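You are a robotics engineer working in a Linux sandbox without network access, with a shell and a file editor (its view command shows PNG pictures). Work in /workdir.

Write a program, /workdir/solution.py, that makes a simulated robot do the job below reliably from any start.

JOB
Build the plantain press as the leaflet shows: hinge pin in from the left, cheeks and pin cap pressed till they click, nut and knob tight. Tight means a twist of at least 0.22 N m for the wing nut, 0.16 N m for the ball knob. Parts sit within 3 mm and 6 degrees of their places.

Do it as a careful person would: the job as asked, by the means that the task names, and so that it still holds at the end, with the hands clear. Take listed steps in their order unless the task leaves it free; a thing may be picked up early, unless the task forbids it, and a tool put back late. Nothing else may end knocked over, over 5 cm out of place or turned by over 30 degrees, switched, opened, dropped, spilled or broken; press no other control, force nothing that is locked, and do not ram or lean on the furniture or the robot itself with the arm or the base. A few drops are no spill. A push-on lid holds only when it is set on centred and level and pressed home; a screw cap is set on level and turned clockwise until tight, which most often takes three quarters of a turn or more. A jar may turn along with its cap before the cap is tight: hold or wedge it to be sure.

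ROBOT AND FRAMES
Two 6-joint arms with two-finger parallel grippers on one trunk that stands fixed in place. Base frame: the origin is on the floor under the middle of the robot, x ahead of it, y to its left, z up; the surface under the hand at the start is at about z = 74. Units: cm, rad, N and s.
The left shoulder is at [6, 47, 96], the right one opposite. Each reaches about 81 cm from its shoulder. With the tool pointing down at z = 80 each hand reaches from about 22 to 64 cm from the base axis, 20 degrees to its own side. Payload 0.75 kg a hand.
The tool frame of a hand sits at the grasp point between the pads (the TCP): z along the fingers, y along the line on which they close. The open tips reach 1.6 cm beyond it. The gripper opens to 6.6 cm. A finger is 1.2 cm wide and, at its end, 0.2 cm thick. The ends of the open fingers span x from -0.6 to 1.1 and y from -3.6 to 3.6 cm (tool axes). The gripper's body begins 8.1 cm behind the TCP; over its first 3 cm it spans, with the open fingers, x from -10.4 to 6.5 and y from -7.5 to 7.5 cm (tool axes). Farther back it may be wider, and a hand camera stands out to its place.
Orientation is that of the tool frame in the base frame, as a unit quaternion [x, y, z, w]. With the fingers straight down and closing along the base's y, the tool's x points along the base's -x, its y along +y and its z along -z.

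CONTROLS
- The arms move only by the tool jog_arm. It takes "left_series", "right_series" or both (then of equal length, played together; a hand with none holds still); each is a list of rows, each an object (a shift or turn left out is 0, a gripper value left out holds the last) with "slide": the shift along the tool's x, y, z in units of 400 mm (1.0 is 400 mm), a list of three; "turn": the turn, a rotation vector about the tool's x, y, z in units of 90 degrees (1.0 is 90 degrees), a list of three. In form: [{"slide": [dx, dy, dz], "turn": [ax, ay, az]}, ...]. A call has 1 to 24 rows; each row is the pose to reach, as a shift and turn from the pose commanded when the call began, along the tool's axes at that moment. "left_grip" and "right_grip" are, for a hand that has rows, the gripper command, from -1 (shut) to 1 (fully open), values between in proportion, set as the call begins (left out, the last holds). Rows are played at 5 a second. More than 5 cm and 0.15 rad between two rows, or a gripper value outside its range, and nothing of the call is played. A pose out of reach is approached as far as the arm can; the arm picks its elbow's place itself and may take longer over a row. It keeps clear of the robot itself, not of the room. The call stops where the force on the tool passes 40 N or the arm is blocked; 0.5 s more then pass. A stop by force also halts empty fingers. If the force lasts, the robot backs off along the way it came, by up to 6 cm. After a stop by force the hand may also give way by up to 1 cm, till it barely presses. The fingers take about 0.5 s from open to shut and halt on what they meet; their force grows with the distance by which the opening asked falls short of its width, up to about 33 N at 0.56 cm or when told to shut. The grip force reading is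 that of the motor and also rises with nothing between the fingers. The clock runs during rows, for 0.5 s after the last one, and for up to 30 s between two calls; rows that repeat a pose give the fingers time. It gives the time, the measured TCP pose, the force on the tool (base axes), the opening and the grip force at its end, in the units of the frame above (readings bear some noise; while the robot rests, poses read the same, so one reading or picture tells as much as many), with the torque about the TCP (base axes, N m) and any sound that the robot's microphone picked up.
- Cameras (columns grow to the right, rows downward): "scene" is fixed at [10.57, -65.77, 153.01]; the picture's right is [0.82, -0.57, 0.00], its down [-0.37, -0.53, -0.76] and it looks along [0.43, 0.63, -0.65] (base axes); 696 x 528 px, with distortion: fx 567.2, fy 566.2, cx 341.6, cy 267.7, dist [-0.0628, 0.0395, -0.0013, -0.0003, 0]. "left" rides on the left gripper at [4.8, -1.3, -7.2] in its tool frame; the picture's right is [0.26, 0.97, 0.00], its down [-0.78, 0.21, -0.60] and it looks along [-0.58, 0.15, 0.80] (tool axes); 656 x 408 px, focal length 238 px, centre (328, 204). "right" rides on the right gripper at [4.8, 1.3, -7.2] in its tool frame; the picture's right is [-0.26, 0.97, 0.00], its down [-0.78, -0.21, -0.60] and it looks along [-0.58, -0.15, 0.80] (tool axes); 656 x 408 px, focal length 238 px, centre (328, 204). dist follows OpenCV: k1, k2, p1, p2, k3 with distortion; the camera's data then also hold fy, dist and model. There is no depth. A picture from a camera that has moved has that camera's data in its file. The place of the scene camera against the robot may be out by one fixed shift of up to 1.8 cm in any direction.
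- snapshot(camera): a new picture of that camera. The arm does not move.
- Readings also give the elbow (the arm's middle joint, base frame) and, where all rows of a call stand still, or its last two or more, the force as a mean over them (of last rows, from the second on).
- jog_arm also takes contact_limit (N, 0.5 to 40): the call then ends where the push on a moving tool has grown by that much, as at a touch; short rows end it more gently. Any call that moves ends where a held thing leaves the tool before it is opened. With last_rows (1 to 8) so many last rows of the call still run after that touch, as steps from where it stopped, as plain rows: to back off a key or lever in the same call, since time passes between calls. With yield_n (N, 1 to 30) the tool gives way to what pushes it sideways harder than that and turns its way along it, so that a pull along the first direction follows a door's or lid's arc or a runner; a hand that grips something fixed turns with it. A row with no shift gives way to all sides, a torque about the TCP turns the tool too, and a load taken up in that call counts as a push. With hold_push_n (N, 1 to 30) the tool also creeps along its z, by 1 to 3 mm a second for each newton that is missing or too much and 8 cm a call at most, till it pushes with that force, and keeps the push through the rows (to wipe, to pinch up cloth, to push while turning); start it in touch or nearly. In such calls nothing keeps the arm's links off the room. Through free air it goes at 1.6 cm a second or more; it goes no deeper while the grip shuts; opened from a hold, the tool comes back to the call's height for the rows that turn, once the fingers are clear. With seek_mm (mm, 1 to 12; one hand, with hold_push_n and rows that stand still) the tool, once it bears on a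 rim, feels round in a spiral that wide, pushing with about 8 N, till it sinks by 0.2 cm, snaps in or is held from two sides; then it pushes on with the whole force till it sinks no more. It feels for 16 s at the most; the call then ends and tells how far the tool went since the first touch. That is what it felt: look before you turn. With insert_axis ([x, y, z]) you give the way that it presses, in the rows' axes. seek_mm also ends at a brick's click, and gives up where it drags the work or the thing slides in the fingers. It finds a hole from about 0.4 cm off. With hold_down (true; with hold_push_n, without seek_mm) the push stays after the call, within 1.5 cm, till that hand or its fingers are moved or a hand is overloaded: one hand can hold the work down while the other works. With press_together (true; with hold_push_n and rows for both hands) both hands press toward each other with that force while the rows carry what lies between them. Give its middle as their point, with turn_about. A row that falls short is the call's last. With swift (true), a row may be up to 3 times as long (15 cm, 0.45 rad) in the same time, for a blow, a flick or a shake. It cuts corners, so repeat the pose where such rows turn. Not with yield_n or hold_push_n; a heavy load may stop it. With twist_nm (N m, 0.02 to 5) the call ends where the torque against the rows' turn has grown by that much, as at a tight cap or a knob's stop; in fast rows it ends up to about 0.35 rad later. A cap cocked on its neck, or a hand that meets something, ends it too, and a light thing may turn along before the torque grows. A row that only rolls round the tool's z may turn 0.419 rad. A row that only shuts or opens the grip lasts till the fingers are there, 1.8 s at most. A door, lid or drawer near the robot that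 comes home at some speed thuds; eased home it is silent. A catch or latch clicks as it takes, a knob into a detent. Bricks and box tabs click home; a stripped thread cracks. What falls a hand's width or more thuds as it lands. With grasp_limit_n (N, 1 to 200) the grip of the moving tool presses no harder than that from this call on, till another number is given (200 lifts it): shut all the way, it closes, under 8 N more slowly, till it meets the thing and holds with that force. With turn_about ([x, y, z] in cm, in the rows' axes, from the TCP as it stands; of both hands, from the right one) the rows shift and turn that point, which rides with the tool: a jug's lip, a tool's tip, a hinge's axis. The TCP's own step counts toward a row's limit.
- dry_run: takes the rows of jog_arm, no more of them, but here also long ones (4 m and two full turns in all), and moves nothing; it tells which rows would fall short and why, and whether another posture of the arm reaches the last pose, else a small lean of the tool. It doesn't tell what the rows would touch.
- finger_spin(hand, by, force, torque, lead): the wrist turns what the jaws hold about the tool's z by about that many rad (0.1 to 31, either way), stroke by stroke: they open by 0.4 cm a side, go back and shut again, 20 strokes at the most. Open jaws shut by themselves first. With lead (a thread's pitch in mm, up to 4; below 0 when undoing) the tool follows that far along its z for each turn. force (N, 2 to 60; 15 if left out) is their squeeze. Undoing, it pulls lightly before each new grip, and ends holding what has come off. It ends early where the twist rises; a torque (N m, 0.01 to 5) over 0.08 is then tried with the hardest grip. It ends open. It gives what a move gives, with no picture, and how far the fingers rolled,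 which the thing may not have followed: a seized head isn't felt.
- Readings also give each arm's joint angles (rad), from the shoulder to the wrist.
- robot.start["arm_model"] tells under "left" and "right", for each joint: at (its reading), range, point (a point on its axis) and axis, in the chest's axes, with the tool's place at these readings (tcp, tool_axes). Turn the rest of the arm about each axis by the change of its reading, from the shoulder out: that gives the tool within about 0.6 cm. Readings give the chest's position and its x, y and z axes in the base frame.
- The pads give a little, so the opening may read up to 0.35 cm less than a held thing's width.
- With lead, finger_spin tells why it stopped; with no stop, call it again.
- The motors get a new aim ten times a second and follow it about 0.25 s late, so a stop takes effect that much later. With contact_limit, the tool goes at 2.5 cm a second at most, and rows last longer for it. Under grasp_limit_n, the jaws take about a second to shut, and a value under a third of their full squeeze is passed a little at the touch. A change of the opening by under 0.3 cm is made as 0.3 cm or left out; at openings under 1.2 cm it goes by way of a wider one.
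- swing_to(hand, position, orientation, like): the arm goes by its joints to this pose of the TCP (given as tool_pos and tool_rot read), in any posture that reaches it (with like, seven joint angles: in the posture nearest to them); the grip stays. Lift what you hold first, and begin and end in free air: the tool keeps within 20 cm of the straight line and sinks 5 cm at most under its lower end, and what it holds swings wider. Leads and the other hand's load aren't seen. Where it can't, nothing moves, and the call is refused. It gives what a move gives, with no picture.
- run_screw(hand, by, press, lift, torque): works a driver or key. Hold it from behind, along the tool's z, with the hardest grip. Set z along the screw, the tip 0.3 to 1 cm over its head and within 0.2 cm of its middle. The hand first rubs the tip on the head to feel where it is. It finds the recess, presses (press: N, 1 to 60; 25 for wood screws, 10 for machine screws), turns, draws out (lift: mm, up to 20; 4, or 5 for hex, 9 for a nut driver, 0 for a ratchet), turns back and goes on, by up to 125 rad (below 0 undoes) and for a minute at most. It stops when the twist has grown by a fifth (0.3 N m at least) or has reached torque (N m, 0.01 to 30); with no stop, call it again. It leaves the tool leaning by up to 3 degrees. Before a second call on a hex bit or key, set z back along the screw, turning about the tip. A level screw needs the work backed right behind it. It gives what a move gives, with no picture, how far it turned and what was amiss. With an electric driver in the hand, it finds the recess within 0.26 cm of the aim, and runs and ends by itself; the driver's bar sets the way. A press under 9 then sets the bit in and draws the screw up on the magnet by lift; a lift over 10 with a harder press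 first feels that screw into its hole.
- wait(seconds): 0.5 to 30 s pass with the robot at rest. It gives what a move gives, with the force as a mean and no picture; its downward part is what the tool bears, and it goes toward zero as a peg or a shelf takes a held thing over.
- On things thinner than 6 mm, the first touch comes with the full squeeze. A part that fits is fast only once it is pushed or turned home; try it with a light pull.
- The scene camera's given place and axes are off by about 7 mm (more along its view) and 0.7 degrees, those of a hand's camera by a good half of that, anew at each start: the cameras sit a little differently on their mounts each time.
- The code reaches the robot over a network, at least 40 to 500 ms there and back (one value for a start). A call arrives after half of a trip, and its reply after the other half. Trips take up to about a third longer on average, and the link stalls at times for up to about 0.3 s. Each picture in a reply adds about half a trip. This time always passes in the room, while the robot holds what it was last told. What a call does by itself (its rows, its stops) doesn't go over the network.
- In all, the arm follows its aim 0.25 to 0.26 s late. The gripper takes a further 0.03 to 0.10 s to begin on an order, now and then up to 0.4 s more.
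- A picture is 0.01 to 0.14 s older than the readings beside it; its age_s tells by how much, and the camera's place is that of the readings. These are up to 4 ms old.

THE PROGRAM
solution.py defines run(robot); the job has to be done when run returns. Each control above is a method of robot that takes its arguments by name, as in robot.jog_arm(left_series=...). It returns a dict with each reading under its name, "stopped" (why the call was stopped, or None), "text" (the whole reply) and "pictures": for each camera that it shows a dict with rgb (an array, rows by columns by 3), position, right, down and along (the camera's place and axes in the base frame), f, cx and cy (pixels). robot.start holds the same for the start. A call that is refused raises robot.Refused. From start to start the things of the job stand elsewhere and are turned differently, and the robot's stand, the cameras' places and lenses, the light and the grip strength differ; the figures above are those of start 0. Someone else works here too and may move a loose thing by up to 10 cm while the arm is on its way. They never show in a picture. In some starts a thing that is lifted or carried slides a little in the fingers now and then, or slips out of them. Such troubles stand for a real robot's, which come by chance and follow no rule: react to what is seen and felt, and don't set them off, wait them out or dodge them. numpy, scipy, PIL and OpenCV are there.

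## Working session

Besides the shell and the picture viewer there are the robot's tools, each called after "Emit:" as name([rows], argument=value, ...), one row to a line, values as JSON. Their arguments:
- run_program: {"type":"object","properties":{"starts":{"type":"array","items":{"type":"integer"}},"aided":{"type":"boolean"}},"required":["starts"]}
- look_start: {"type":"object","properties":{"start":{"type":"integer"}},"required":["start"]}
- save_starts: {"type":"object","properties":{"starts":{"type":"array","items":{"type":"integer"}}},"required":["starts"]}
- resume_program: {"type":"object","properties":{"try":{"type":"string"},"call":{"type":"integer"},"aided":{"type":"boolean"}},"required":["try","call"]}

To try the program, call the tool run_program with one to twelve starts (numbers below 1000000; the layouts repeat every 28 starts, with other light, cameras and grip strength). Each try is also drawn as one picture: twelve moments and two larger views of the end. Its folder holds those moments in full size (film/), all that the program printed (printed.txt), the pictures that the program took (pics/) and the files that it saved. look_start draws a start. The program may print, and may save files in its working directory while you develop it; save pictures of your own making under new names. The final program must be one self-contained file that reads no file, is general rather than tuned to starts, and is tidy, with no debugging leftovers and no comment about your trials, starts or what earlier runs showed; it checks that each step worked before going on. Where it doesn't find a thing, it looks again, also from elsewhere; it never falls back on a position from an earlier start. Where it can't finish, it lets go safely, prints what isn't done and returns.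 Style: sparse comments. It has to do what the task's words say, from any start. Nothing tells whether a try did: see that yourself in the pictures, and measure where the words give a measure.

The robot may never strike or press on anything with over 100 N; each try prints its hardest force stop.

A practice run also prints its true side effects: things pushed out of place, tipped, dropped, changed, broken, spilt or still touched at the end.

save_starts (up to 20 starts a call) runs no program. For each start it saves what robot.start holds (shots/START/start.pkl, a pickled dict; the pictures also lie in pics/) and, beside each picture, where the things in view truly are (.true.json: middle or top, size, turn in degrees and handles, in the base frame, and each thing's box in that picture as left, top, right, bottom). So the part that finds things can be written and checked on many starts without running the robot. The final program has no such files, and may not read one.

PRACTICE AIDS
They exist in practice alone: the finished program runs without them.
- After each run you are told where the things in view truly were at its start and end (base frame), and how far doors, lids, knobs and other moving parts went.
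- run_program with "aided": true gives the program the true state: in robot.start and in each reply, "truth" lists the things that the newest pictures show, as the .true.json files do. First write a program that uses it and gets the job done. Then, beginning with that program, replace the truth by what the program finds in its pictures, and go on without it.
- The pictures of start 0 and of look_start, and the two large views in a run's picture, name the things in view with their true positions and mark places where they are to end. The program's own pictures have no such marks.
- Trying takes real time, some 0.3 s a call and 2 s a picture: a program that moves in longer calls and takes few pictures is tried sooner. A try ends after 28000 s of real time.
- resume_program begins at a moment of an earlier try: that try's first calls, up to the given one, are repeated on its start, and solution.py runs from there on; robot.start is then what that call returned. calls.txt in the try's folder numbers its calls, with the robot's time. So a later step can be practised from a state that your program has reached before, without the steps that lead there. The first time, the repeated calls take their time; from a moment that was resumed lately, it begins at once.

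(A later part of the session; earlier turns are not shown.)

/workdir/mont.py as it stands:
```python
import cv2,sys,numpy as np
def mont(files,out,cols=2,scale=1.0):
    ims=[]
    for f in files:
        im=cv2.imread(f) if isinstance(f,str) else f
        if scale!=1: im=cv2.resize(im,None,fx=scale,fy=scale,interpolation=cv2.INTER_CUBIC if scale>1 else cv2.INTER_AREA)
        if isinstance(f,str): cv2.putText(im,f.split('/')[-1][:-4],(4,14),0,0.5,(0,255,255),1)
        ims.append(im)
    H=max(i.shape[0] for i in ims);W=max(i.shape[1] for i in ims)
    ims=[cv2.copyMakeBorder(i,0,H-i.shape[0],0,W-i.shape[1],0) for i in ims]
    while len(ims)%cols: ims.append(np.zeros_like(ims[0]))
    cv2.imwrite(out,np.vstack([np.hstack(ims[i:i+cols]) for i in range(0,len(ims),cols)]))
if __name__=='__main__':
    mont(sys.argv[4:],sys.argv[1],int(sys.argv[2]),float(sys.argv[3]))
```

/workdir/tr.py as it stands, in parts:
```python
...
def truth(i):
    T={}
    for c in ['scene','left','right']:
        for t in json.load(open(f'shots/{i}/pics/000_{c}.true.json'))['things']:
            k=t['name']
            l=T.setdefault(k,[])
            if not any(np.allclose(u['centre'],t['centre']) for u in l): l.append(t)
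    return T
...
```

View /workdir/v/a.png

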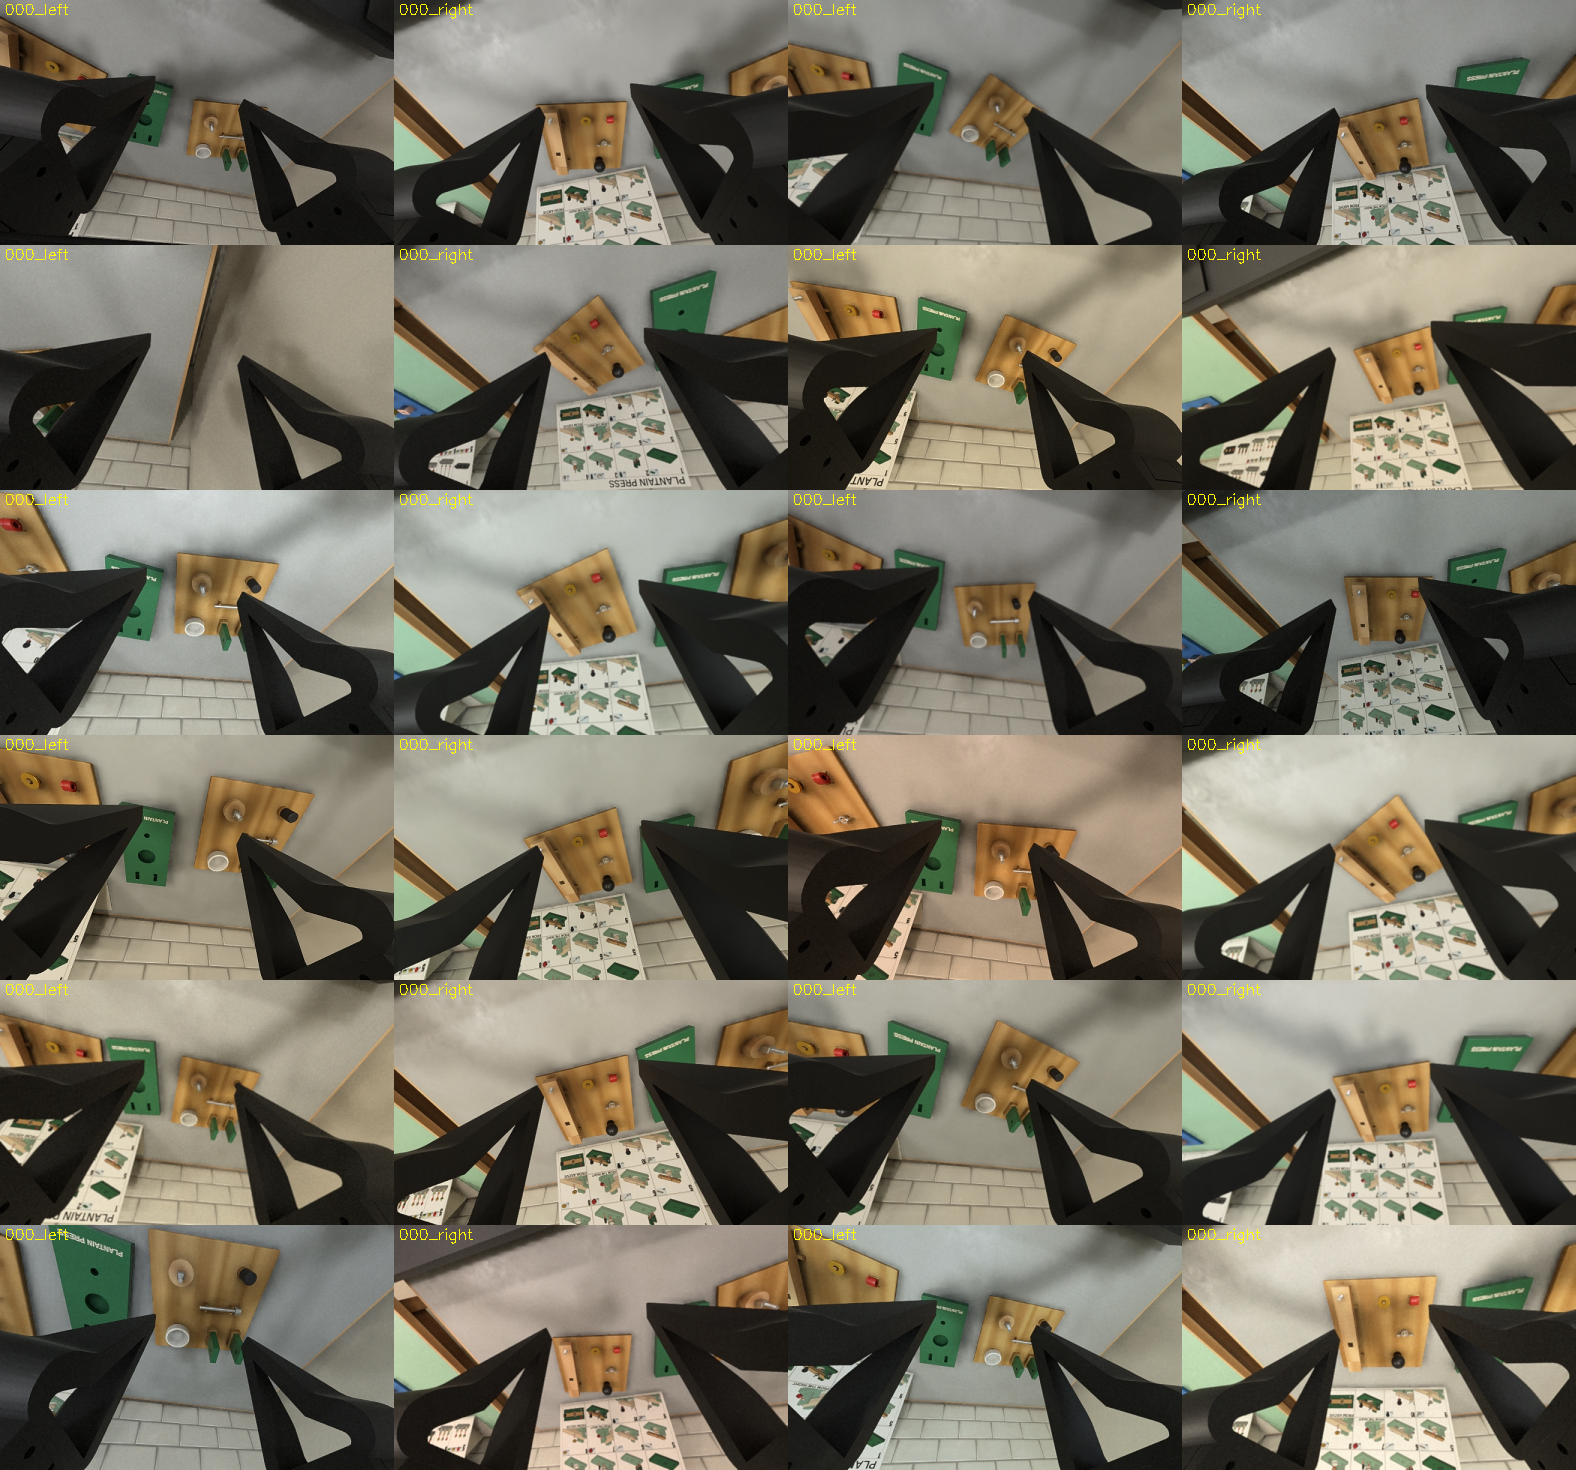

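View /workdir/runs/005_start0/pics/076_scene.png

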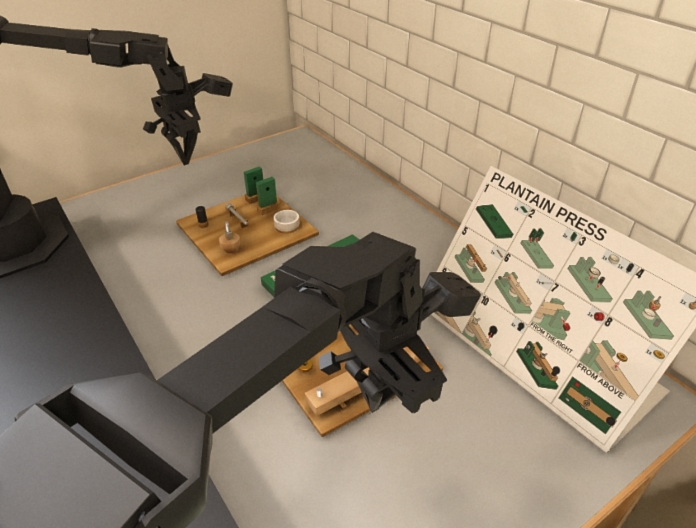

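```bash
cd /workdir; cat > zoom.py <<'E'
import cv2,sys,numpy as np
def zoom(f,x0,y0,x1,y1,s,gamma=1.0,grid=10):
    im=cv2.imread(f) if isinstance(f,str) else f
    c=im[y0:y1,x0:x1]
    c=(255*(c/255.)**gamma).astype(np.uint8)
    c=cv2.resize(c,None,fx=s,fy=s,interpolation=cv2.INTER_CUBIC)
    for x in range((x0//grid+1)*grid,x1,grid):
        X=int((x-x0+.5)*s); cv2.line(c,(X,0),(X,6),(255,255,0),1)
        if x%(2*grid)==0: cv2.putText(c,str(x),(X-12,18),0,.4,(255,0,255),1)
    for y in range((y0//grid+1)*grid,y1,grid):
        Y=int((y-y0+.5)*s); cv2.line(c,(0,Y),(6,Y),(255,255,0),1)
        if y%(2*grid)==0: cv2.putText(c,str(y),(8,Y+4),0,.4,(255,0,255),1)
    return c
E
python3 -c "
from zoom import *; from mont import mont
P='runs/005_start0/pics/'
mont([zoom(P+'010_left.png',70,40,230,170,4),zoom(P+'010_left.png',270,60,430,190,4),zoom(P+'012_left.png',250,55,410,185,4),zoom(P+'020_left.png',290,10,450,140,4),zoom(P+'048_right.png',240,40,400,170,4),zoom(P+'050_right.png',260,90,420,280,4)],'v/a.png',2)
cv2.imwrite('v/b.png',np.vstack([zoom(P+'005_left.png',0,100,656,408,2,0.45,20),zoom(P+'040_left.png',0,100,656,408,2,0.45,20)]))
"
```

```text
(no output)
```

View /workdir/v/a.png

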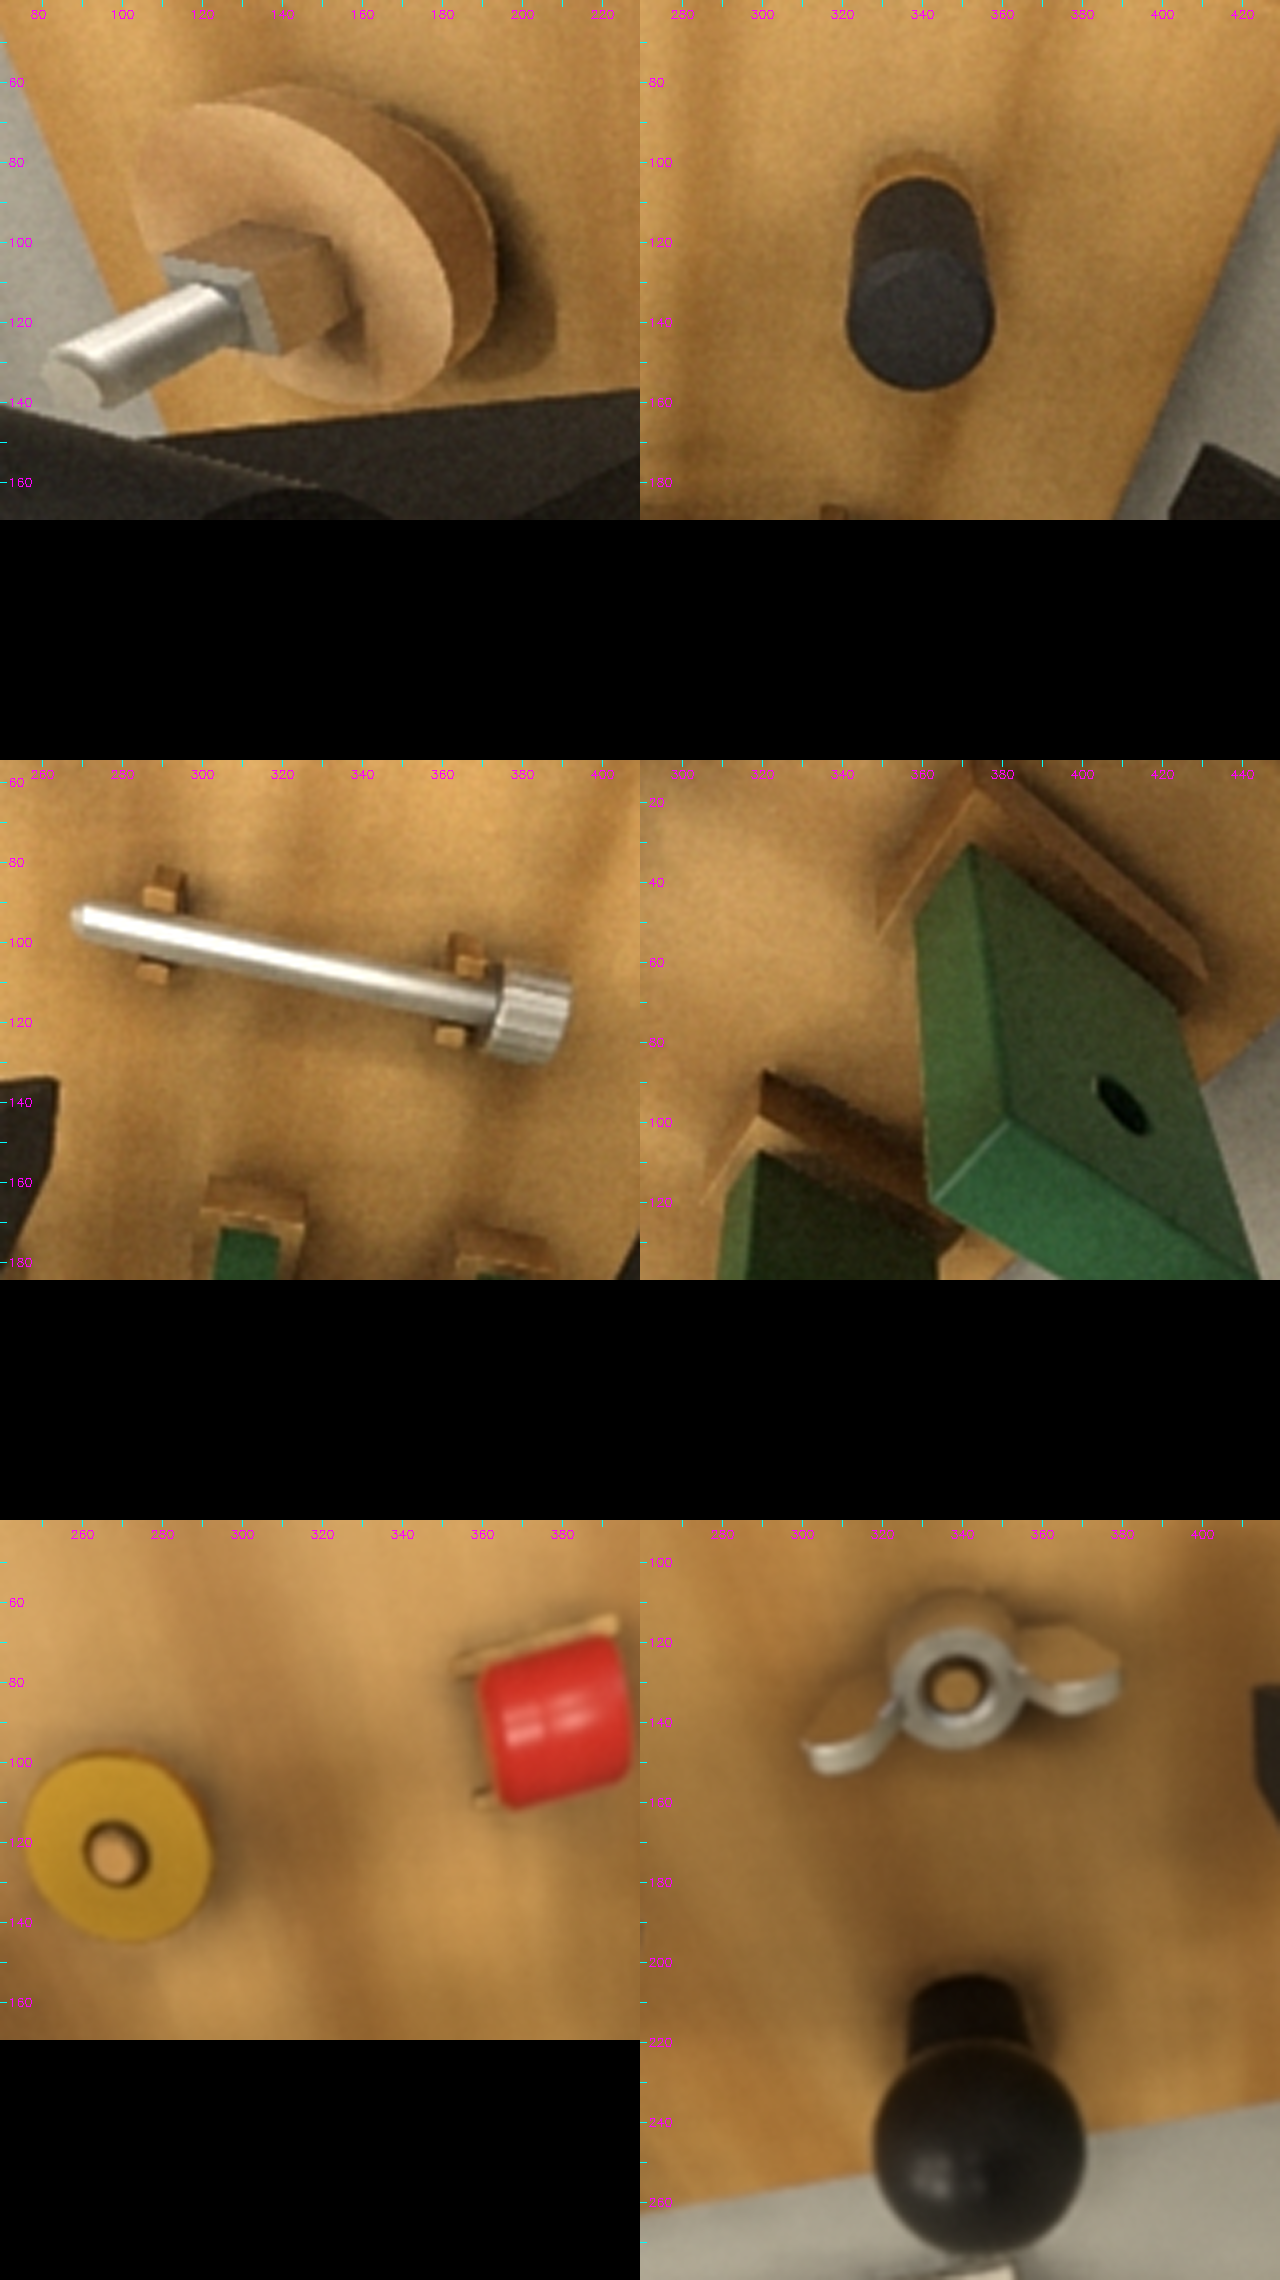

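View /workdir/v/b.png

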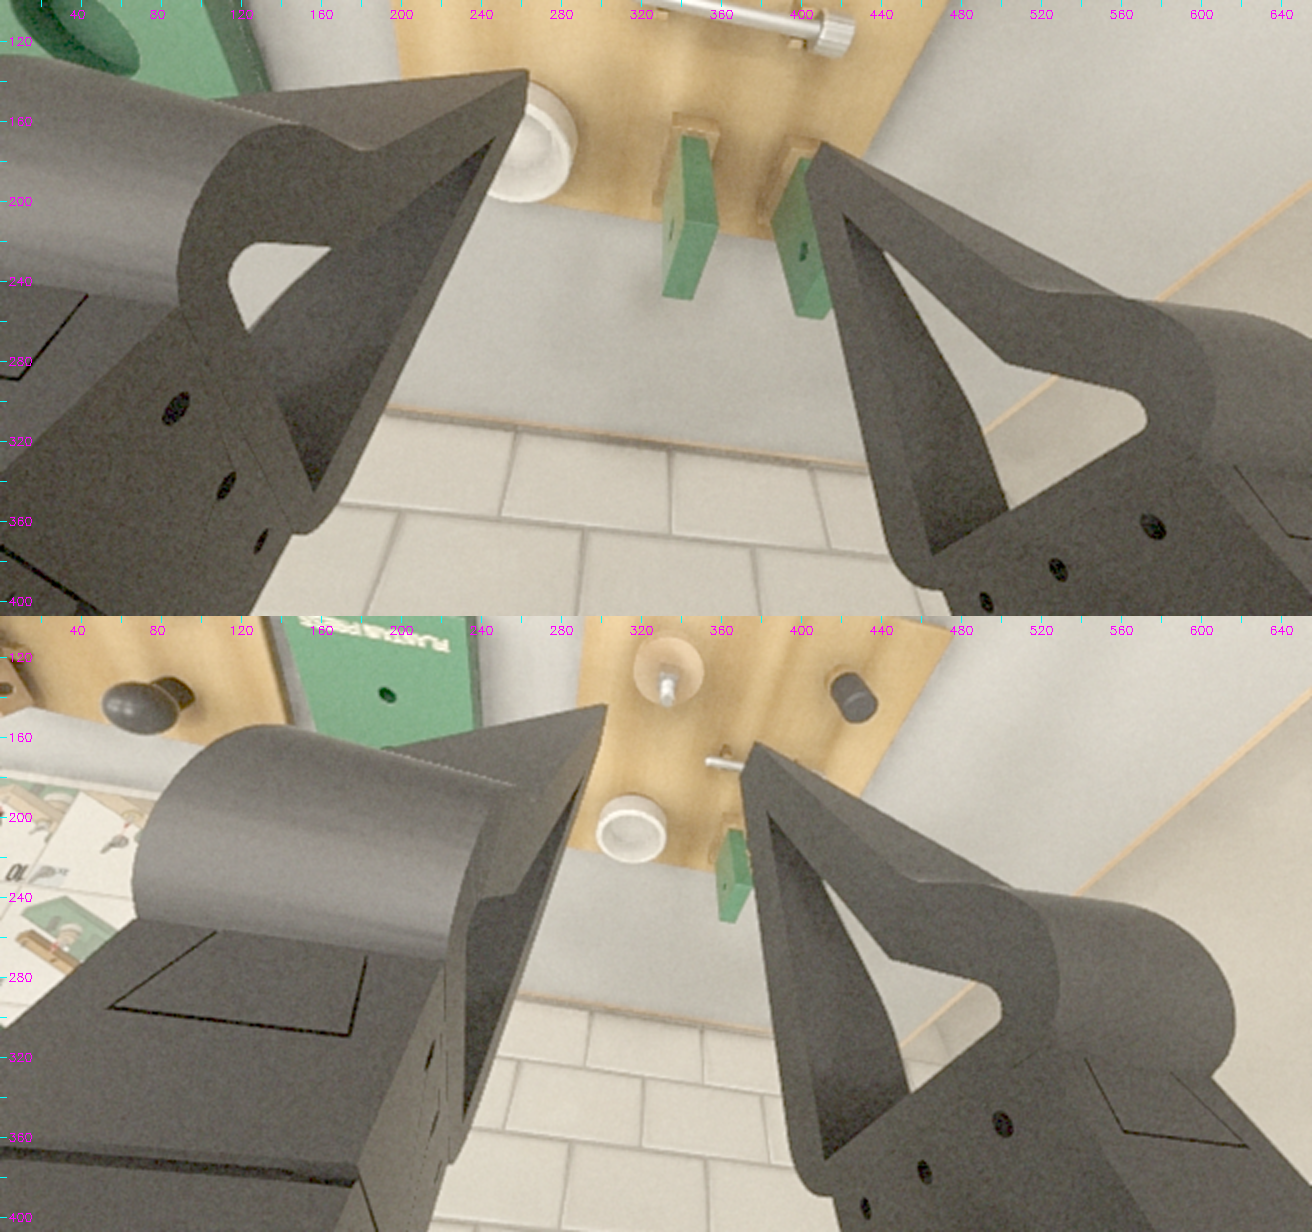

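```bash
cd /workdir; cat > fb.py <<'E'
import numpy as np
from scipy.optimize import least_squares
from scipy.spatial.transform import Rotation as Rot
import pickle
log=pickle.load(open('runs/005_start0/log.pkl','rb'))
for h in ['left','right']:
    A=[]
    for hh,r,p in log:
        if hh!=h: continue
        R=Rot.from_quat(r[h+'_tool_rot']).as_matrix()
        A.append(np.r_[R.T@(p['position']-r[h+'_tool_pos']),R.T@p['right'],R.T@p['down'],R.T@p['along']])
    print(np.median(A,0).round(4), np.std(A,0).round(3))
    if h=='left': M=np.median(A,0)
print([r['left_width'] for h,r,p in log[13:17]])
c=M[:3];Rc=M[3:].reshape(3,3).T
obs=[ # name, side, width, u,v
('tn',-1,6.6,263,134.5),('tf',-1,6.6,263.5,152),('h1',-1,6.6,87.5,304.5),('h2',-1,6.6,113,343),('h3',-1,6.6,130,370.5),('wa',-1,6.6,246.5,168),('wl',-1,6.6,156.5,345),('k',-1,6.6,182,175),
('tn',1,6.6,410,171),('tf',1,6.6,402,188),('h1',1,6.6,576.5,363),('h2',1,6.6,529,384.5),('h3',1,6.6,493,401),('wa',1,6.6,421.5,206),('wl',1,6.6,466,377),('k',1,6.6,515,245),
('tn',-1,3.3,302.5,144),('wl',-1,3.3,232,352),
('tn',1,3.3,377,163),('tf',1,3.3,370,180),('h1',1,3.3,501.5,354),('h2',1,3.3,461.5,378),('h3',1,3.3,433,396),('wa',1,3.3,383.5,197),('wl',1,3.3,412,372),('k',1,3.3,459,233)]
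names=sorted(set(o[0] for o in obs))
def res(x):
    R=Rc@Rot.from_rotvec(x[3:6]).as_matrix();p=c+x[:3];P=x[6:].reshape(-1,3);r=[]
    for n,s,w,u,v in obs:
        q=P[names.index(n)]*[1,s,1]+[0,s*w/2,0];X=R.T@(q-p)
        r+=[237.6*X[0]/X[2]+328-u,237.6*X[1]/X[2]+204-v]
    return np.r_[r,x[:3]/.3,x[3:6]/.005,(P[names.index('tn')][2]-1.6)/.01,(P[names.index('tn')][0]+P[names.index('tf')][0])/.01]
x=least_squares(res,np.r_[np.zeros(6),np.tile([0,0,-2.],len(names))])
print(x.x[:3],np.degrees(x.x[3:6]),x.fun.round(1))
for n,P in zip(names,x.x[6:].reshape(-1,3)):print(n,P.round(2))
R=Rc@Rot.from_rotvec(x.x[3:6]).as_matrix();p=c+x.x[:3]
def bp(u,v,y):
    d=R@[(u-328)/237.6,(v-204)/237.6,1];return (p+d*(y-p[1])/d[1]).round(2)
for u,v in [(263,134.5),(263.5,152),(182,175),(150,162),(110,178),(89,230),(90,255),(165,352),(150,366)]: print(u,v,bp(u,v,-3.3))
for u,v in [(410,171),(402,188),(515,245),(560,249),(590,262),(606,295),(595,325),(443,372),(460,392)]: print(u,v,bp(u,v,3.3))
E
python3 fb.py
```

```text
[ 4.8326e+00 -1.2940e+00 -7.2697e+00  2.5710e-01  9.6630e-01 -8.0000e-04
 -7.7470e-01  2.0570e-01 -5.9780e-01 -5.7770e-01  1.5400e-01  8.0170e-01] [0.023 0.017 0.018 0.001 0.    0.001 0.001 0.001 0.001 0.001 0.001 0.001]
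[ 4.8058e+00  1.3390e+00 -7.1997e+00 -2.5440e-01  9.6710e-01 -9.0000e-04
 -7.7510e-01 -2.0450e-01 -5.9780e-01 -5.7850e-01 -1.5170e-01  8.0160e-01] [0.023 0.038 0.034 0.001 0.    0.001 0.001 0.001 0.001 0.001 0.001 0.   ]
[6.6, 6.6, 3.3, 0.0]
[-0.26138725 -0.46335728 -0.76138233] [-0.16170197  0.26591618  0.07269041] [ 0.6  0.2 -0.7  1.9  0.1 -0.5  0.1  0.  -0.2 -0.1  0.4 -0.9 -0.1  0.2
 -0.4 -0.2  0.7  0.2  0.4 -1.2 -0.2  0.4 -0.2  0.1  0.3  0.1 -0.3  0.2
  0.  -0.4  0.8  0.1  0.2  0.4 -0.   0.9  0.3 -0.1 -0.2 -0.9  0.3  0.4
  0.3 -0.1 -0.5 -0.1  0.3  0.8  0.1 -0.9 -1.4 -0.2 -0.9 -1.5 -2.5 -0.6
  0.9  0.3  0.1  0. ]
h1 [ 0.87  0.78 -6.28]
h2 [-0.29  0.74 -6.29]
h3 [-1.43  0.72 -6.31]
k [ 1.57  0.61 -3.94]
tf [-0.4  -0.02  1.45]
tn [0.4  0.06 1.6 ]
wa [-0.14  0.2  -0.32]
wl [-1.98  0.69 -5.64]
263 134.5 [ 0.61 -3.3   1.11]
263.5 152 [-0.44 -3.3   1.71]
182 175 [ 2.41 -3.3  -5.09]
150 162 [ 2.94 -3.3  -5.69]
110 178 [ 3.07 -3.3  -6.24]
89 230 [ 2.77 -3.3  -6.59]
90 255 [ 2.55 -3.3  -6.67]
165 352 [-0.5  -3.3  -6.27]
150 366 [-0.14 -3.3  -6.6 ]
410 171 [0.41 3.3  1.58]
402 188 [-0.48  3.3   1.48]
515 245 [ 1.88  3.3  -4.36]
560 249 [ 2.48  3.3  -5.01]
590 262 [ 2.66  3.3  -5.46]
606 295 [ 2.46  3.3  -5.94]
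595 325 [ 2.01  3.3  -6.2 ]
443 372 [-1.99  3.3  -5.58]
460 392 [-1.61  3.3  -6.13]
```

```bash
cd /workdir; mkdir -p src; cat > src/a_geom.py <<'E'
"""Builds the plantain press with two arms, guided by the hand cameras.

Every thing is a set of convex solids whose edges are fitted to the pictures. Poses are 4 x 4 matrices, in cm.
"""
import cv2
import numpy as np
from scipy.spatial import ConvexHull
from scipy.spatial.transform import Rotation

inv = np.linalg.inv
norm = np.linalg.norm


def shift(x=0.0, y=0.0, z=0.0):
    T = np.eye(4)
    T[:3, 3] = x, y, z
    return T


def twist(v):
    T = shift(*v[:3])
    T[:3, :3] = Rotation.from_rotvec(v[3:]).as_matrix()
    return T


def untwist(T):
    return np.r_[T[:3, 3], Rotation.from_matrix(T[:3, :3]).as_rotvec()]


def turn(axis, degrees):
    return twist(np.r_[0, 0, 0, np.radians(degrees) * np.eye(3)['xyz'.index(axis)]])


def carry(T, points):
    return np.asarray(points, float) @ T[:3, :3].T + T[:3, 3]


def heading(T):
    return np.degrees(np.arctan2(T[1, 0] - T[0, 1], T[0, 0] + T[1, 1]))


def angle(T):
    return np.degrees(norm(untwist(T)[3:]))


class Shape:
    """Convex solids, each with its planes, its edges and a colour."""

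    def __init__(self, solids=()):
        self.solids = list(solids)

    def __add__(self, other):
        return Shape(self.solids + other.solids)

    def at(self, T):
        back = inv(T)
        return Shape((planes @ back, carry(T, ends), sides, colour) for planes, ends, sides, colour in self.solids)

    def corners(self):
        return np.concatenate([ends.reshape(-1, 3) for _, ends, _, _ in self.solids])


def solid(points, colour):
    hull = ConvexHull(points)
    _, first, face = np.unique(hull.equations.round(4) + 0.0, axis=0, return_index=True, return_inverse=True)
    ends, sides = [], []
    for i, corners in enumerate(hull.simplices):
        for k, j in enumerate(hull.neighbors[i]):
            if j > i and face[i] != face[j]:
                ends.append(hull.points[np.delete(corners, k)])
                sides.append((face[i], face[j]))
    return Shape([(hull.equations[first], np.array(ends), np.array(sides), colour)])


def box(x, y, z, colour):
    x, y = [(-v / 2, v / 2) if np.isscalar(v) else v for v in (x, y)]
    return solid([(a, b, c) for a in x for b in y for c in z], colour)


def lathe(profile, colour, sides=28):
    a = np.arange(sides) * 2 * np.pi / sides
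    grow = 2 / (1 + np.cos(np.pi / sides))
    return solid([(grow * r * np.cos(t), grow * r * np.sin(t), z) for r, z in profile for t in a], colour)


def rod(diameter, z, colour):
    return lathe([(diameter / 2, z[0]), (diameter / 2, z[1])], colour, 28 if diameter > 1.5 else 16)


def ball(diameter, z, colour):
    a = np.linspace(-1.45, 1.45, 13)
    return lathe(zip(diameter / 2 * np.cos(a), z + diameter / 2 * np.sin(a)), colour, 24)

E
cat > src/c_vision.py <<'E'

# Colours: log(red / green), log(blue / green) and log brightness against the table's, with their spreads.
COLOURS = {
    'table': ((0.0, 0.0, -0.25), (0.11, 0.16, 0.6)),
    'green': ((-0.6, -0.42, -0.9), (0.27, 0.24, 0.7)),
    'slot': ((-0.35, -0.35, -1.7), (0.3, 0.3, 0.6)),
    'oak': ((0.3, -0.62, -0.3), (0.12, 0.2, 0.7)),
    'beech': ((0.25, -0.38, -0.1), (0.12, 0.2, 0.6)),
    'bore': ((0.35, -0.45, -1.0), (0.2, 0.3, 0.6)),
    'white': ((0.02, -0.04, 0.15), (0.1, 0.15, 0.35)),
    'steel': ((0.02, -0.06, -0.15), (0.14, 0.25, 0.6)),
    'black': ((0.02, 0.0, -1.6), (0.18, 0.22, 0.42)),
    'red': ((1.1, -0.05, -0.6), (0.35, 0.2, 0.7)),
    'brass': ((0.22, -1.0, -0.3), (0.13, 0.25, 0.7)),
}
COLOURS['finger'] = COLOURS['black']
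NAMES = list(COLOURS)
MEANS, SPREADS = np.array(list(COLOURS.values())).transpose(1, 0, 2)
TABLE_ID, FINGER_ID = NAMES.index('table'), NAMES.index('finger')


def tones(rgb):
    c = np.log(rgb + 8.0)
    return np.stack([c[..., 0] - c[..., 1], c[..., 2] - c[..., 1], np.log(rgb.mean(-1) + 8.0)], -1)


def table_tone(rgb):
    t = tones(cv2.blur(rgb, (5, 5))[::4, ::4].astype(np.float32)).reshape(-1, 3)
    t = t[(abs(t[:, 0] - 0.05) < 0.22) & (abs(t[:, 1] + 0.08) < 0.26) & (t[:, 2] > 4.2)]
    return np.median(t, 0) if len(t) > 200 else None


class View:
    """One picture. Shapes are given to it in the camera's frame."""

    def __init__(self, picture, grey):
        self.rgb = picture['rgb']
        self.image = cv2.GaussianBlur(self.rgb.astype(np.float32), (0, 0), 0.6)
        self.f = picture['f']
        self.centre = np.array([picture['cx'], picture['cy']]) - 0.5
        self.size = np.array(self.rgb.shape[1::-1])
        self.pose = np.eye(4)
        self.pose[:3] = np.stack([picture[k] for k in ('right', 'down', 'along', 'position')], 1)
        self.pose = twist(untwist(self.pose))
        self.grey = grey

    def pixels(self, points):
        return self.f * points[..., :2] / np.maximum(points[..., 2:], 1e-3) + self.centre

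    def rays(self, uv):
        return np.concatenate([(uv - self.centre) / self.f, np.ones_like(uv[..., :1])], -1)

    def inside(self, uv, margin=2):
        return ((uv > margin) & (uv < self.size - 1 - margin)).all(-1)

    def sample(self, uv):
        return cv2.remap(self.image, uv.astype(np.float32), None, cv2.INTER_LINEAR, borderMode=cv2.BORDER_REPLICATE)

    def likeness(self, rgb, colour):
        d = (tones(rgb) - self.grey - MEANS[colour]) / SPREADS[colour]
        return 1 / (1 + ((d ** 2).sum(-1) / 5) ** 3)

    def cast(self, shape, uv):
        """Depth, solid and colour that the model shows at these pixels."""
        rays = self.rays(uv)
        depth, owner = np.full(len(uv), np.inf), np.full(len(uv), -1)
        for i, (planes, ends, _, _) in enumerate(shape.solids):
            points, pick = ends.reshape(-1, 3), np.arange(len(uv))
            if points[:, 2].min() > 0.1:
                seen = self.pixels(points)
                pick = pick[((uv >= seen.min(0)) & (uv <= seen.max(0))).all(1)]
            slope = rays[pick] @ planes[:, :3].T + 1e-12
            t = -planes[:, 3] / slope
            near, far = np.where(slope < 0, t, 0).max(1), np.where(slope > 0, t, np.inf).min(1)
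            hit = (near < far) & (near > 0) & (near < depth[pick])
            depth[pick[hit]], owner[pick[hit]] = near[hit], i
        return depth, owner, np.array([NAMES.index(s[3]) for s in shape.solids] + [TABLE_ID])[owner]

    def edges(self, shape, others, step):
        """Points on the shape's visible edges, their normals in the picture and the colours on either side."""
        lines, owners = [], []
        for i, (planes, ends, sides, _) in enumerate(shape.solids):
            front = (planes[:, 3] > 0)[sides]
            sharp = (planes[sides[:, 0], :3] * planes[sides[:, 1], :3]).sum(1) < 0.6
            lines.append(ends[(front[:, 0] != front[:, 1]) | (front[:, 0] & sharp)])
            owners.append(np.full(len(lines[-1]), i))
        lines, owners = np.concatenate(lines), np.concatenate(owners)
        keep = lines[:, :, 2].max(1) > 1.6
        a, b, owners = lines[keep, 0], lines[keep, 1], owners[keep]
        for p, q in ((a, b), (b, a)):
            cut = p[:, 2] < 1.5
            p[cut] += (q - p)[cut] * ((1.5 - p[cut, 2]) / (q - p)[cut, 2])[:, None]
        along = self.pixels(b) - self.pixels(a)
        length = norm(along, axis=1) + 1e-9
        marks = np.arange(step / 2, length.sum(), step)
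        line = np.searchsorted(np.cumsum(length), marks)
        s = 1 - (np.cumsum(length)[line] - marks) / length[line]
        s = s * a[line, 2] / (s * a[line, 2] + (1 - s) * b[line, 2])
        points = a[line] + s[:, None] * (b - a)[line]
        keep = self.inside(self.pixels(points), 4)
        points, line = points[keep], line[keep]
        normal = (along / length[:, None])[line] @ [[0, 1], [-1, 0]]
        uv, whole = self.pixels(points), shape + others
        depth, owner, colour = [v.reshape(2, -1) for v in self.cast(whole, np.r_[uv - normal, uv + normal])]
        own = owner == owners[line]
        hidden = self.cast(whole, uv)[0] < points[:, 2] - 0.06
        keep = own.any(0) & ~hidden & ~(~own & (depth < points[:, 2] - 0.6)).any(0)
        if shape.solids[0][3] != 'finger':
            keep &= (self.cast(others, np.r_[uv - 3 * normal, uv + 3 * normal])[2] != FINGER_ID).reshape(2, -1).all(0)
        keep &= (colour[0] != colour[1]) | (own.all(0) & (colour[0] != FINGER_ID))
        return points[keep], normal[keep], colour[:, keep]

    def profile(self, uv, normal, colour, reach):
        """How well each place along each normal looks like the edge that is expected there."""
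        t = np.arange(-reach - 3, reach + 3.1, 0.5)
        line = uv[:, None] + t[:, None] * normal[:, None]
        side = (normal @ [[0, 1.2], [-1.2, 0]])[:, None]
        rgb = (self.sample(line) + self.sample(line + side) + self.sample(line - side)) / 3
        before, after = rgb[:, 2:-10], rgb[:, 10:-2]
        slope = norm(rgb[:, 2:] - rgb[:, :-2], axis=-1)
        low, mid, high = slope[:, 4:-6], slope[:, 5:-5], slope[:, 6:-4]
        place = t[6:-6] + 0.25 * np.clip((high - low) / (2 * mid - low - high + 1e-6), -1, 1)
        contrast = norm(np.log((after + 12) / (before + 12)), axis=-1)
        score = ((mid >= low) & (mid > high)) * contrast ** 3 / (contrast ** 3 + 0.2 ** 3)
        first, second = colour[0][:, None], colour[1][:, None]
        beyond = [np.maximum(self.likeness(c, k), 0.25 * (k == TABLE_ID)) for c, k in ((before, first), (after, second))]
        expected = ((MEANS[second] - MEANS[first]) * (tones(after) - tones(before)) * [3, 3, 1]).sum(-1)
        score *= beyond[0] * beyond[1] * np.where(first == second, 0.4, np.where(expected > 0, 1, 0.2))
        return place, score * self.inside(line[:, 6:-6])

    def fit(self, shape, pose, others, spread, reach=12, prior=None, step=4):
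        """Moves pose (shape to camera) until the edges match. spread holds the standard deviations of
        the six corrections about prior, in the shape's own axes. Returns the pose, the share of edges
        found and the covariance."""
        prior = pose if prior is None else prior
        weight = np.diag(1 / np.r_[spread[:3], np.radians(spread[3:])] ** 2)
        share, info = 0.0, weight
        for wide, narrow in ((reach, max(reach / 5, 1.5)), (max(reach / 3, 3), 1.2), (2.5, 0.7)):
            points, normal, colour = self.edges(shape.at(pose), others, step)
            if len(points) < 8:
                return prior, 0.0, inv(weight)
            place, score = self.profile(self.pixels(points), normal, colour, int(1.3 * wide) + 1)
            pull = self.f / points[:, 2:] * np.c_[normal, -(normal * points[:, :2]).sum(1) / points[:, 2]] @ pose[:3, :3]
            jacobian = np.c_[pull, np.cross(carry(inv(pose), points), pull)]
            offset, move = untwist(inv(prior) @ pose), np.zeros(6)
            for sigma in np.geomspace(wide / 1.5, narrow, 10):
                w = score * np.exp(-0.5 * ((place - (jacobian @ move)[:, None]) / sigma) ** 2)
                total = w.sum(1) + 1e-9
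                trust = total / (total + 0.15) / max(0.5 * sigma, 1.0) ** 2 * step / 8
                info = jacobian.T @ (jacobian * trust[:, None]) + weight
                move = np.linalg.solve(info, jacobian.T @ (trust * (w * place).sum(1) / total) - weight @ offset)
            pose = pose @ twist(move)
            plain = colour[0] != colour[1]
            share = (total[plain] > 0.1).sum() / max(plain.sum(), 1)
        self.last = points, normal, colour, (w * place).sum(1) / total - jacobian @ move, total, jacobian @ move
        return pose, share, inv(info)

E
cat > src/b_models.py <<'E'

TABLE = 74.0
ALONG_Y = turn('x', -90)


def finger(side):
    blade = solid([(x, side * y, z) for x, y, z in FINGER_BLADE], 'finger')
    x, z, size, y0, y1 = FINGER_KNUCKLE
    knuckle = rod(size, (side * y0, side * y1), 'finger').at(shift(x, 0, z) @ ALONG_Y)
    return blade + knuckle


FINGER_BLADE = [(0.4, 0, 1.6), (-0.4, 0, 1.6), (0.4, 0.2, 1.6), (-0.4, 0.2, 1.6), (1.57, 0.61, -3.94), (-2.1, 0.7, -5.8), (1.7, 3, -4.5), (-2, 3, -5.8), (2, 0.7, -6.2)]
FINGER_KNUCKLE = (1.5, -5.4, 1.8, 0.7, 3.0)
FINGERS = finger(-1), finger(1)

BASE = (box(24, 12, (0, 2.4), 'green') + rod(5.0, (2.4, 2.41), 'slot').at(shift(1.5)) + rod(1.3, (2.4, 2.41), 'slot').at(shift(-5.5))
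        + box(3.4, 1.1, (2.4, 2.41), 'slot').at(shift(8.5, 2.6)) + box(3.4, 1.1, (2.4, 2.41), 'slot').at(shift(8.5, -2.6)))
BOARD = box(25, 24, (0, 1.2), 'oak')
E
cat > dev.py <<'E'
import glob,pickle,json,os,sys
for f in sorted(glob.glob('/workdir/src/[a-y]_*.py')): exec(compile(open(f).read(),f,'exec'))
from mont import mont
np.set_printoptions(precision=3,suppress=True,linewidth=170)
def overlay(v,items,s=2,crop=None,gamma=1.0):
    im=(255*(v.rgb[...,::-1]/255.)**gamma).astype(np.uint8)
    im=cv2.resize(im,None,fx=s,fy=s,interpolation=cv2.INTER_CUBIC)
    for shape,others in items:
        P,n,c=v.edges(shape,others,5/s)
        for u in v.pixels(P): cv2.circle(im,(int((u[0]+.5)*s),int((u[1]+.5)*s)),1 if s>3 else 0,(255,0,255) if s>3 else (255,255,0),-1)
    if crop is not None: im=im[max(0,int(crop[1]*s)):int(crop[3]*s),max(0,int(crop[0]*s)):int(crop[2]*s)]
    return im
def tool_pose(r,h):
    T=shift(*r[h+'_tool_pos']);T[:3,:3]=Rotation.from_quat(r[h+'_tool_rot']).as_matrix();return T
def true_pose(t): return shift(t['centre'][0],t['centre'][1],74)@turn('z',t['yaw']+90)
def fingers(w): return FINGERS[0].at(shift(0,-w/2))+FINGERS[1].at(shift(0,w/2))
E
cat > t1.py <<'E'
exec(open('dev.py').read())
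import tr,time
ims=[]
for i in range(28):
    d=pickle.load(open(f'shots/{i}/start.pkl','rb'));T=tr.truth(i)
    for h,b in (('left','press board'),('right','lever board')):
        if b not in T: continue
        p=d['pictures'][h];v=View(p,table_tone(p['rgb']))
        M=inv(tool_pose(d,h))@v.pose
        F=fingers(6.6).at(inv(M))
        W=true_pose(T[b][0])
        sh=BOARD+BASE.at(inv(W)@true_pose(T['press base'][0]))
        if h=='left': sh+=BOARD.at(inv(W)@true_pose(T['lever board'][0]))
        elif 'press board' in T: sh+=BOARD.at(inv(W)@true_pose(T['press board'][0]))
        t=time.time()
        P,sc,cov=v.fit(sh,inv(v.pose)@W,F,[2,2,2,4,4,4],20)
        C=W@inv(P)
        E=untwist(inv(tool_pose(d,h))@C@inv(M))
        print(i,h,M[:3,3],v.grey,round(sc,2),E[:3],np.degrees(E[3:]),round(time.time()-t,2))
        if i<3: ims.append(overlay(v,[(sh.at(P),F),(F,Shape())],1))
mont(ims,'v/a.png',2)
E
python3 t1.py
```

```text
0 left [ 4.839 -1.292 -7.26 ] [ 0.054 -0.133  5.149] 0.85 [ 0.541 -1.275 -0.666] [ 0.858 -2.474  2.216] 0.04
0 right [ 4.784  1.334 -7.23 ] [ 0.038 -0.112  5.126] 0.82 [-0.178 -0.089 -0.45 ] [1.43  0.629 2.728] 0.02
1 left [ 4.842 -1.292 -7.294] [ 0.015 -0.042  4.865] 0.69 [-0.359  1.429 -3.66 ] [ 1.319  2.552 -4.866] 0.04
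1 right [ 4.82   1.328 -7.208] [ 0.008 -0.039  5.122] 0.85 [ 0.711  0.517 -0.937] [-1.944  3.787  1.11 ] 0.03
2 left [ 4.866 -1.302 -7.285] [ 0.    -0.053  4.913] 0.85 [0.136 0.008 0.364] [-1.443  0.41  -1.234] 0.03
2 right [ 4.769  1.318 -7.238] [-0.012 -0.032  5.043] 0.9 [ 0.366 -0.191 -0.501] [1.072 0.062 2.395] 0.03
3 right [ 4.881  1.239 -7.185] [ 0.007 -0.048  5.043] 0.87 [0.22  0.687 0.049] [ 0.763 -4.763  3.039] 0.03
4 left [ 4.856 -1.237 -7.252] [ 0.061 -0.161  5.11 ] 0.89 [ 0.925 -0.756 -0.278] [ 0.008 -0.313  4.298] 0.04
4 right [ 4.787  1.225 -7.198] [ 0.053 -0.138  5.191] 0.81 [-0.126 -0.286  0.264] [0.949 0.418 3.781] 0.03
5 right [ 4.841  1.194 -7.188] [ 0.042 -0.077  5.305] 0.79 [ 0.014 -0.295  0.834] [-0.258  1.866  0.841] 0.02
6 left [ 4.84  -1.322 -7.289] [-0.021 -0.032  5.193] 0.9 [-0.077  0.177 -0.007] [-2.663 -2.112  1.791] 0.04
6 right [ 4.833  1.334 -7.211] [-0.03  -0.046  5.231] 0.86 [0.745 0.233 0.009] [-0.705  0.752  0.105] 0.03
7 left [ 4.804 -1.297 -7.283] [ 0.014 -0.051  4.922] 0.87 [-0.026 -0.125 -0.466] [0.51  1.567 1.352] 0.03
7 right [ 4.916  1.279 -7.206] [-0.034 -0.041  4.927] 0.9 [ 0.997  0.6   -0.335] [-0.223 -1.854  1.562] 0.03
8 left [ 4.834 -1.238 -7.252] [ 0.042 -0.126  4.995] 0.88 [-0.3    0.243  0.329] [-1.912 -0.685 -0.41 ] 0.04
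8 right [ 4.779  1.218 -7.216] [ 0.011 -0.094  5.146] 0.61 [1.964 2.386 5.635] [-1.804 -7.678 -1.555] 0.03
9 right [ 4.81   1.218 -7.245] [ 0.141 -0.147  5.019] 0.87 [0.208 0.282 0.21 ] [ 0.127  0.112 -2.936] 0.02
10 left [ 4.834 -1.286 -7.277] [ 0.129 -0.153  5.065] 0.88 [ 0.623 -0.288 -0.281] [2.216 1.788 0.952] 0.04
10 right [ 4.799  1.229 -7.206] [ 0.007 -0.079  5.29 ] 0.91 [ 0.778  0.4   -0.197] [-2.98   2.442  0.335] 0.03
11 left [ 4.812 -1.271 -7.28 ] [ 0.044 -0.13   5.106] 0.82 [ 0.467 -0.138  0.119] [-0.471  0.835  1.803] 0.03
11 right [ 4.826  1.238 -7.196] [ 0.049 -0.103  5.18 ] 0.88 [0.384 0.912 0.489] [-2.063  1.009  1.682] 0.03
12 left [ 4.867 -1.277 -7.261] [ 0.032 -0.109  5.019] 0.83 [-0.219  0.063 -0.115] [-2.186 -0.946  0.86 ] 0.04
12 right [ 4.788  1.288 -7.228] [ 0.01  -0.067  5.226] 0.91 [-0.058  0.332  0.531] [ 2.834 -4.399 -4.792] 0.03
13 left [ 4.799 -1.296 -7.278] [-0.029 -0.026  4.91 ] 0.87 [ 0.376 -0.842 -0.066] [-3.344 -3.298 -2.056] 0.04
13 right [ 4.884  1.275 -7.218] [ 0.08  -0.08   5.096] 0.83 [-0.086 -0.238 -0.065] [0.529 2.627 0.67 ] 0.03
14 left [ 4.877 -1.248 -7.256] [-0.021 -0.062  5.104] 0.63 [-2.239  3.621 -2.402] [0.825 2.593 2.262] 0.04
14 right [ 4.773  1.248 -7.197] [ 0.032 -0.094  5.297] 0.76 [-0.086 -0.196 -0.596] [1.407 1.402 0.945] 0.03
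15 left [ 4.832 -1.315 -7.233] [ 0.038 -0.122  4.946] 0.8 [ 0.058 -0.277 -0.16 ] [ 2.354 -0.002  3.124] 0.03
15 right [ 4.803  1.313 -7.205] [ 0.041 -0.114  5.017] 0.84 [0.377 0.575 0.481] [ 1.647 -2.58   0.742] 0.03
16 left [ 4.802 -1.273 -7.254] [ 0.051 -0.122  5.015] 0.84 [-0.609 -0.314  0.222] [-0.676 -2.347  1.703] 0.04
16 right [ 4.887  1.251 -7.201] [ 0.    -0.078  4.823] 0.96 [1.686 0.79  0.023] [-3.111  3.932  2.807] 0.03
17 left [ 4.782 -1.277 -7.273] [ 0.019 -0.092  5.096] 0.89 [ 0.168 -0.108 -0.135] [-1.011 -2.137  1.952] 0.04
17 right [ 4.913  1.329 -7.207] [ 0.024 -0.074  5.155] 0.85 [ 0.057 -0.482 -0.265] [ 1.46   1.534 -2.874] 0.03
18 left [ 4.846 -1.257 -7.242] [ 0.034 -0.095  5.013] 0.89 [ 0.752 -0.802  0.063] [ 2.155  0.258 -0.556] 0.04
18 right [ 4.766  1.263 -7.22 ] [ 0.063 -0.101  5.217] 0.9 [ 0.27  -0.021 -0.208] [-2.056  5.696  0.946] 0.04
19 left [ 4.832 -1.232 -7.274] [ 0.013 -0.086  5.019] 0.88 [-0.471 -0.375  0.653] [-3.522 -4.3   -0.51 ] 0.04
19 right [ 4.815  1.219 -7.215] [ 0.03  -0.072  5.235] 0.94 [0.083 0.355 0.096] [ 1.697 -2.249 -0.487] 0.03
20 left [ 4.847 -1.301 -7.29 ] [ 0.008 -0.085  4.893] 0.87 [ 0.261 -0.123 -0.477] [-0.73   2.207  0.817] 0.04
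20 right [ 4.886  1.339 -7.207] [ 0.006 -0.061  4.993] 0.89 [ 0.621  0.977 -0.332] [ 1.24  -2.449 -3.612] 0.03
21 left [ 4.824 -1.291 -7.285] [ 0.026 -0.109  4.958] 0.8 [ 0.123  0.31  -0.425] [-4.532  0.501  2.865] 0.03
21 right [ 4.894  1.315 -7.179] [-0.006 -0.087  5.028] 0.9 [-0.458  0.239  0.483] [ 1.565 -0.927 -3.494] 0.02
22 left [ 4.874 -1.276 -7.282] [ 0.007 -0.09   5.043] 0.91 [ 0.334 -0.196  0.852] [-0.685 -0.909 -0.191] 0.04
22 right [ 4.755  1.252 -7.205] [ 0.05  -0.117  5.149] 0.9 [ 0.76   0.831 -0.26 ] [ 0.249 -0.926  0.721] 0.03
23 left [ 4.896 -1.297 -7.272] [ 0.044 -0.144  4.868] 0.91 [ 0.41  -0.2   -0.222] [-1.549 -1.775 -4.77 ] 0.03
23 right [ 4.773  1.294 -7.191] [-0.02  -0.092  4.937] 0.86 [-0.06  -0.835 -0.25 ] [1.648 4.371 0.516] 0.03
24 right [ 4.832  1.249 -7.216] [ 0.    -0.056  5.013] 0.78 [ 0.001  0.027 -0.09 ] [0.14  1.582 0.078] 0.02
25 left [ 4.819 -1.242 -7.244] [ 0.02  -0.044  5.039] 0.83 [ 0.437 -0.45   0.021] [ 0.272  2.106 -1.832] 0.04
25 right [ 4.869  1.219 -7.205] [ 0.016 -0.075  5.198] 0.86 [ 0.139 -0.009 -0.632] [1.926 4.337 2.134] 0.03
26 left [ 4.799 -1.282 -7.291] [ 0.027 -0.123  5.254] 0.78 [-0.084 -0.184 -0.255] [ 1.075 -0.247 -0.51 ] 0.03
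26 right [ 4.883  1.309 -7.177] [ 0.032 -0.111  5.217] 0.89 [-0.052  0.315 -0.781] [ 2.848 -1.859 -0.746] 0.03
27 left [ 4.864 -1.228 -7.286] [ 0.006 -0.053  5.116] 0.87 [-0.193 -0.368  0.079] [-2.732 -1.784  0.151] 0.04
27 right [ 4.794  1.223 -7.214] [ 0.031 -0.069  5.124] 0.87 [ 0.234  1.048 -0.348] [ 0.02  0.66 -1.62] 0.03
```

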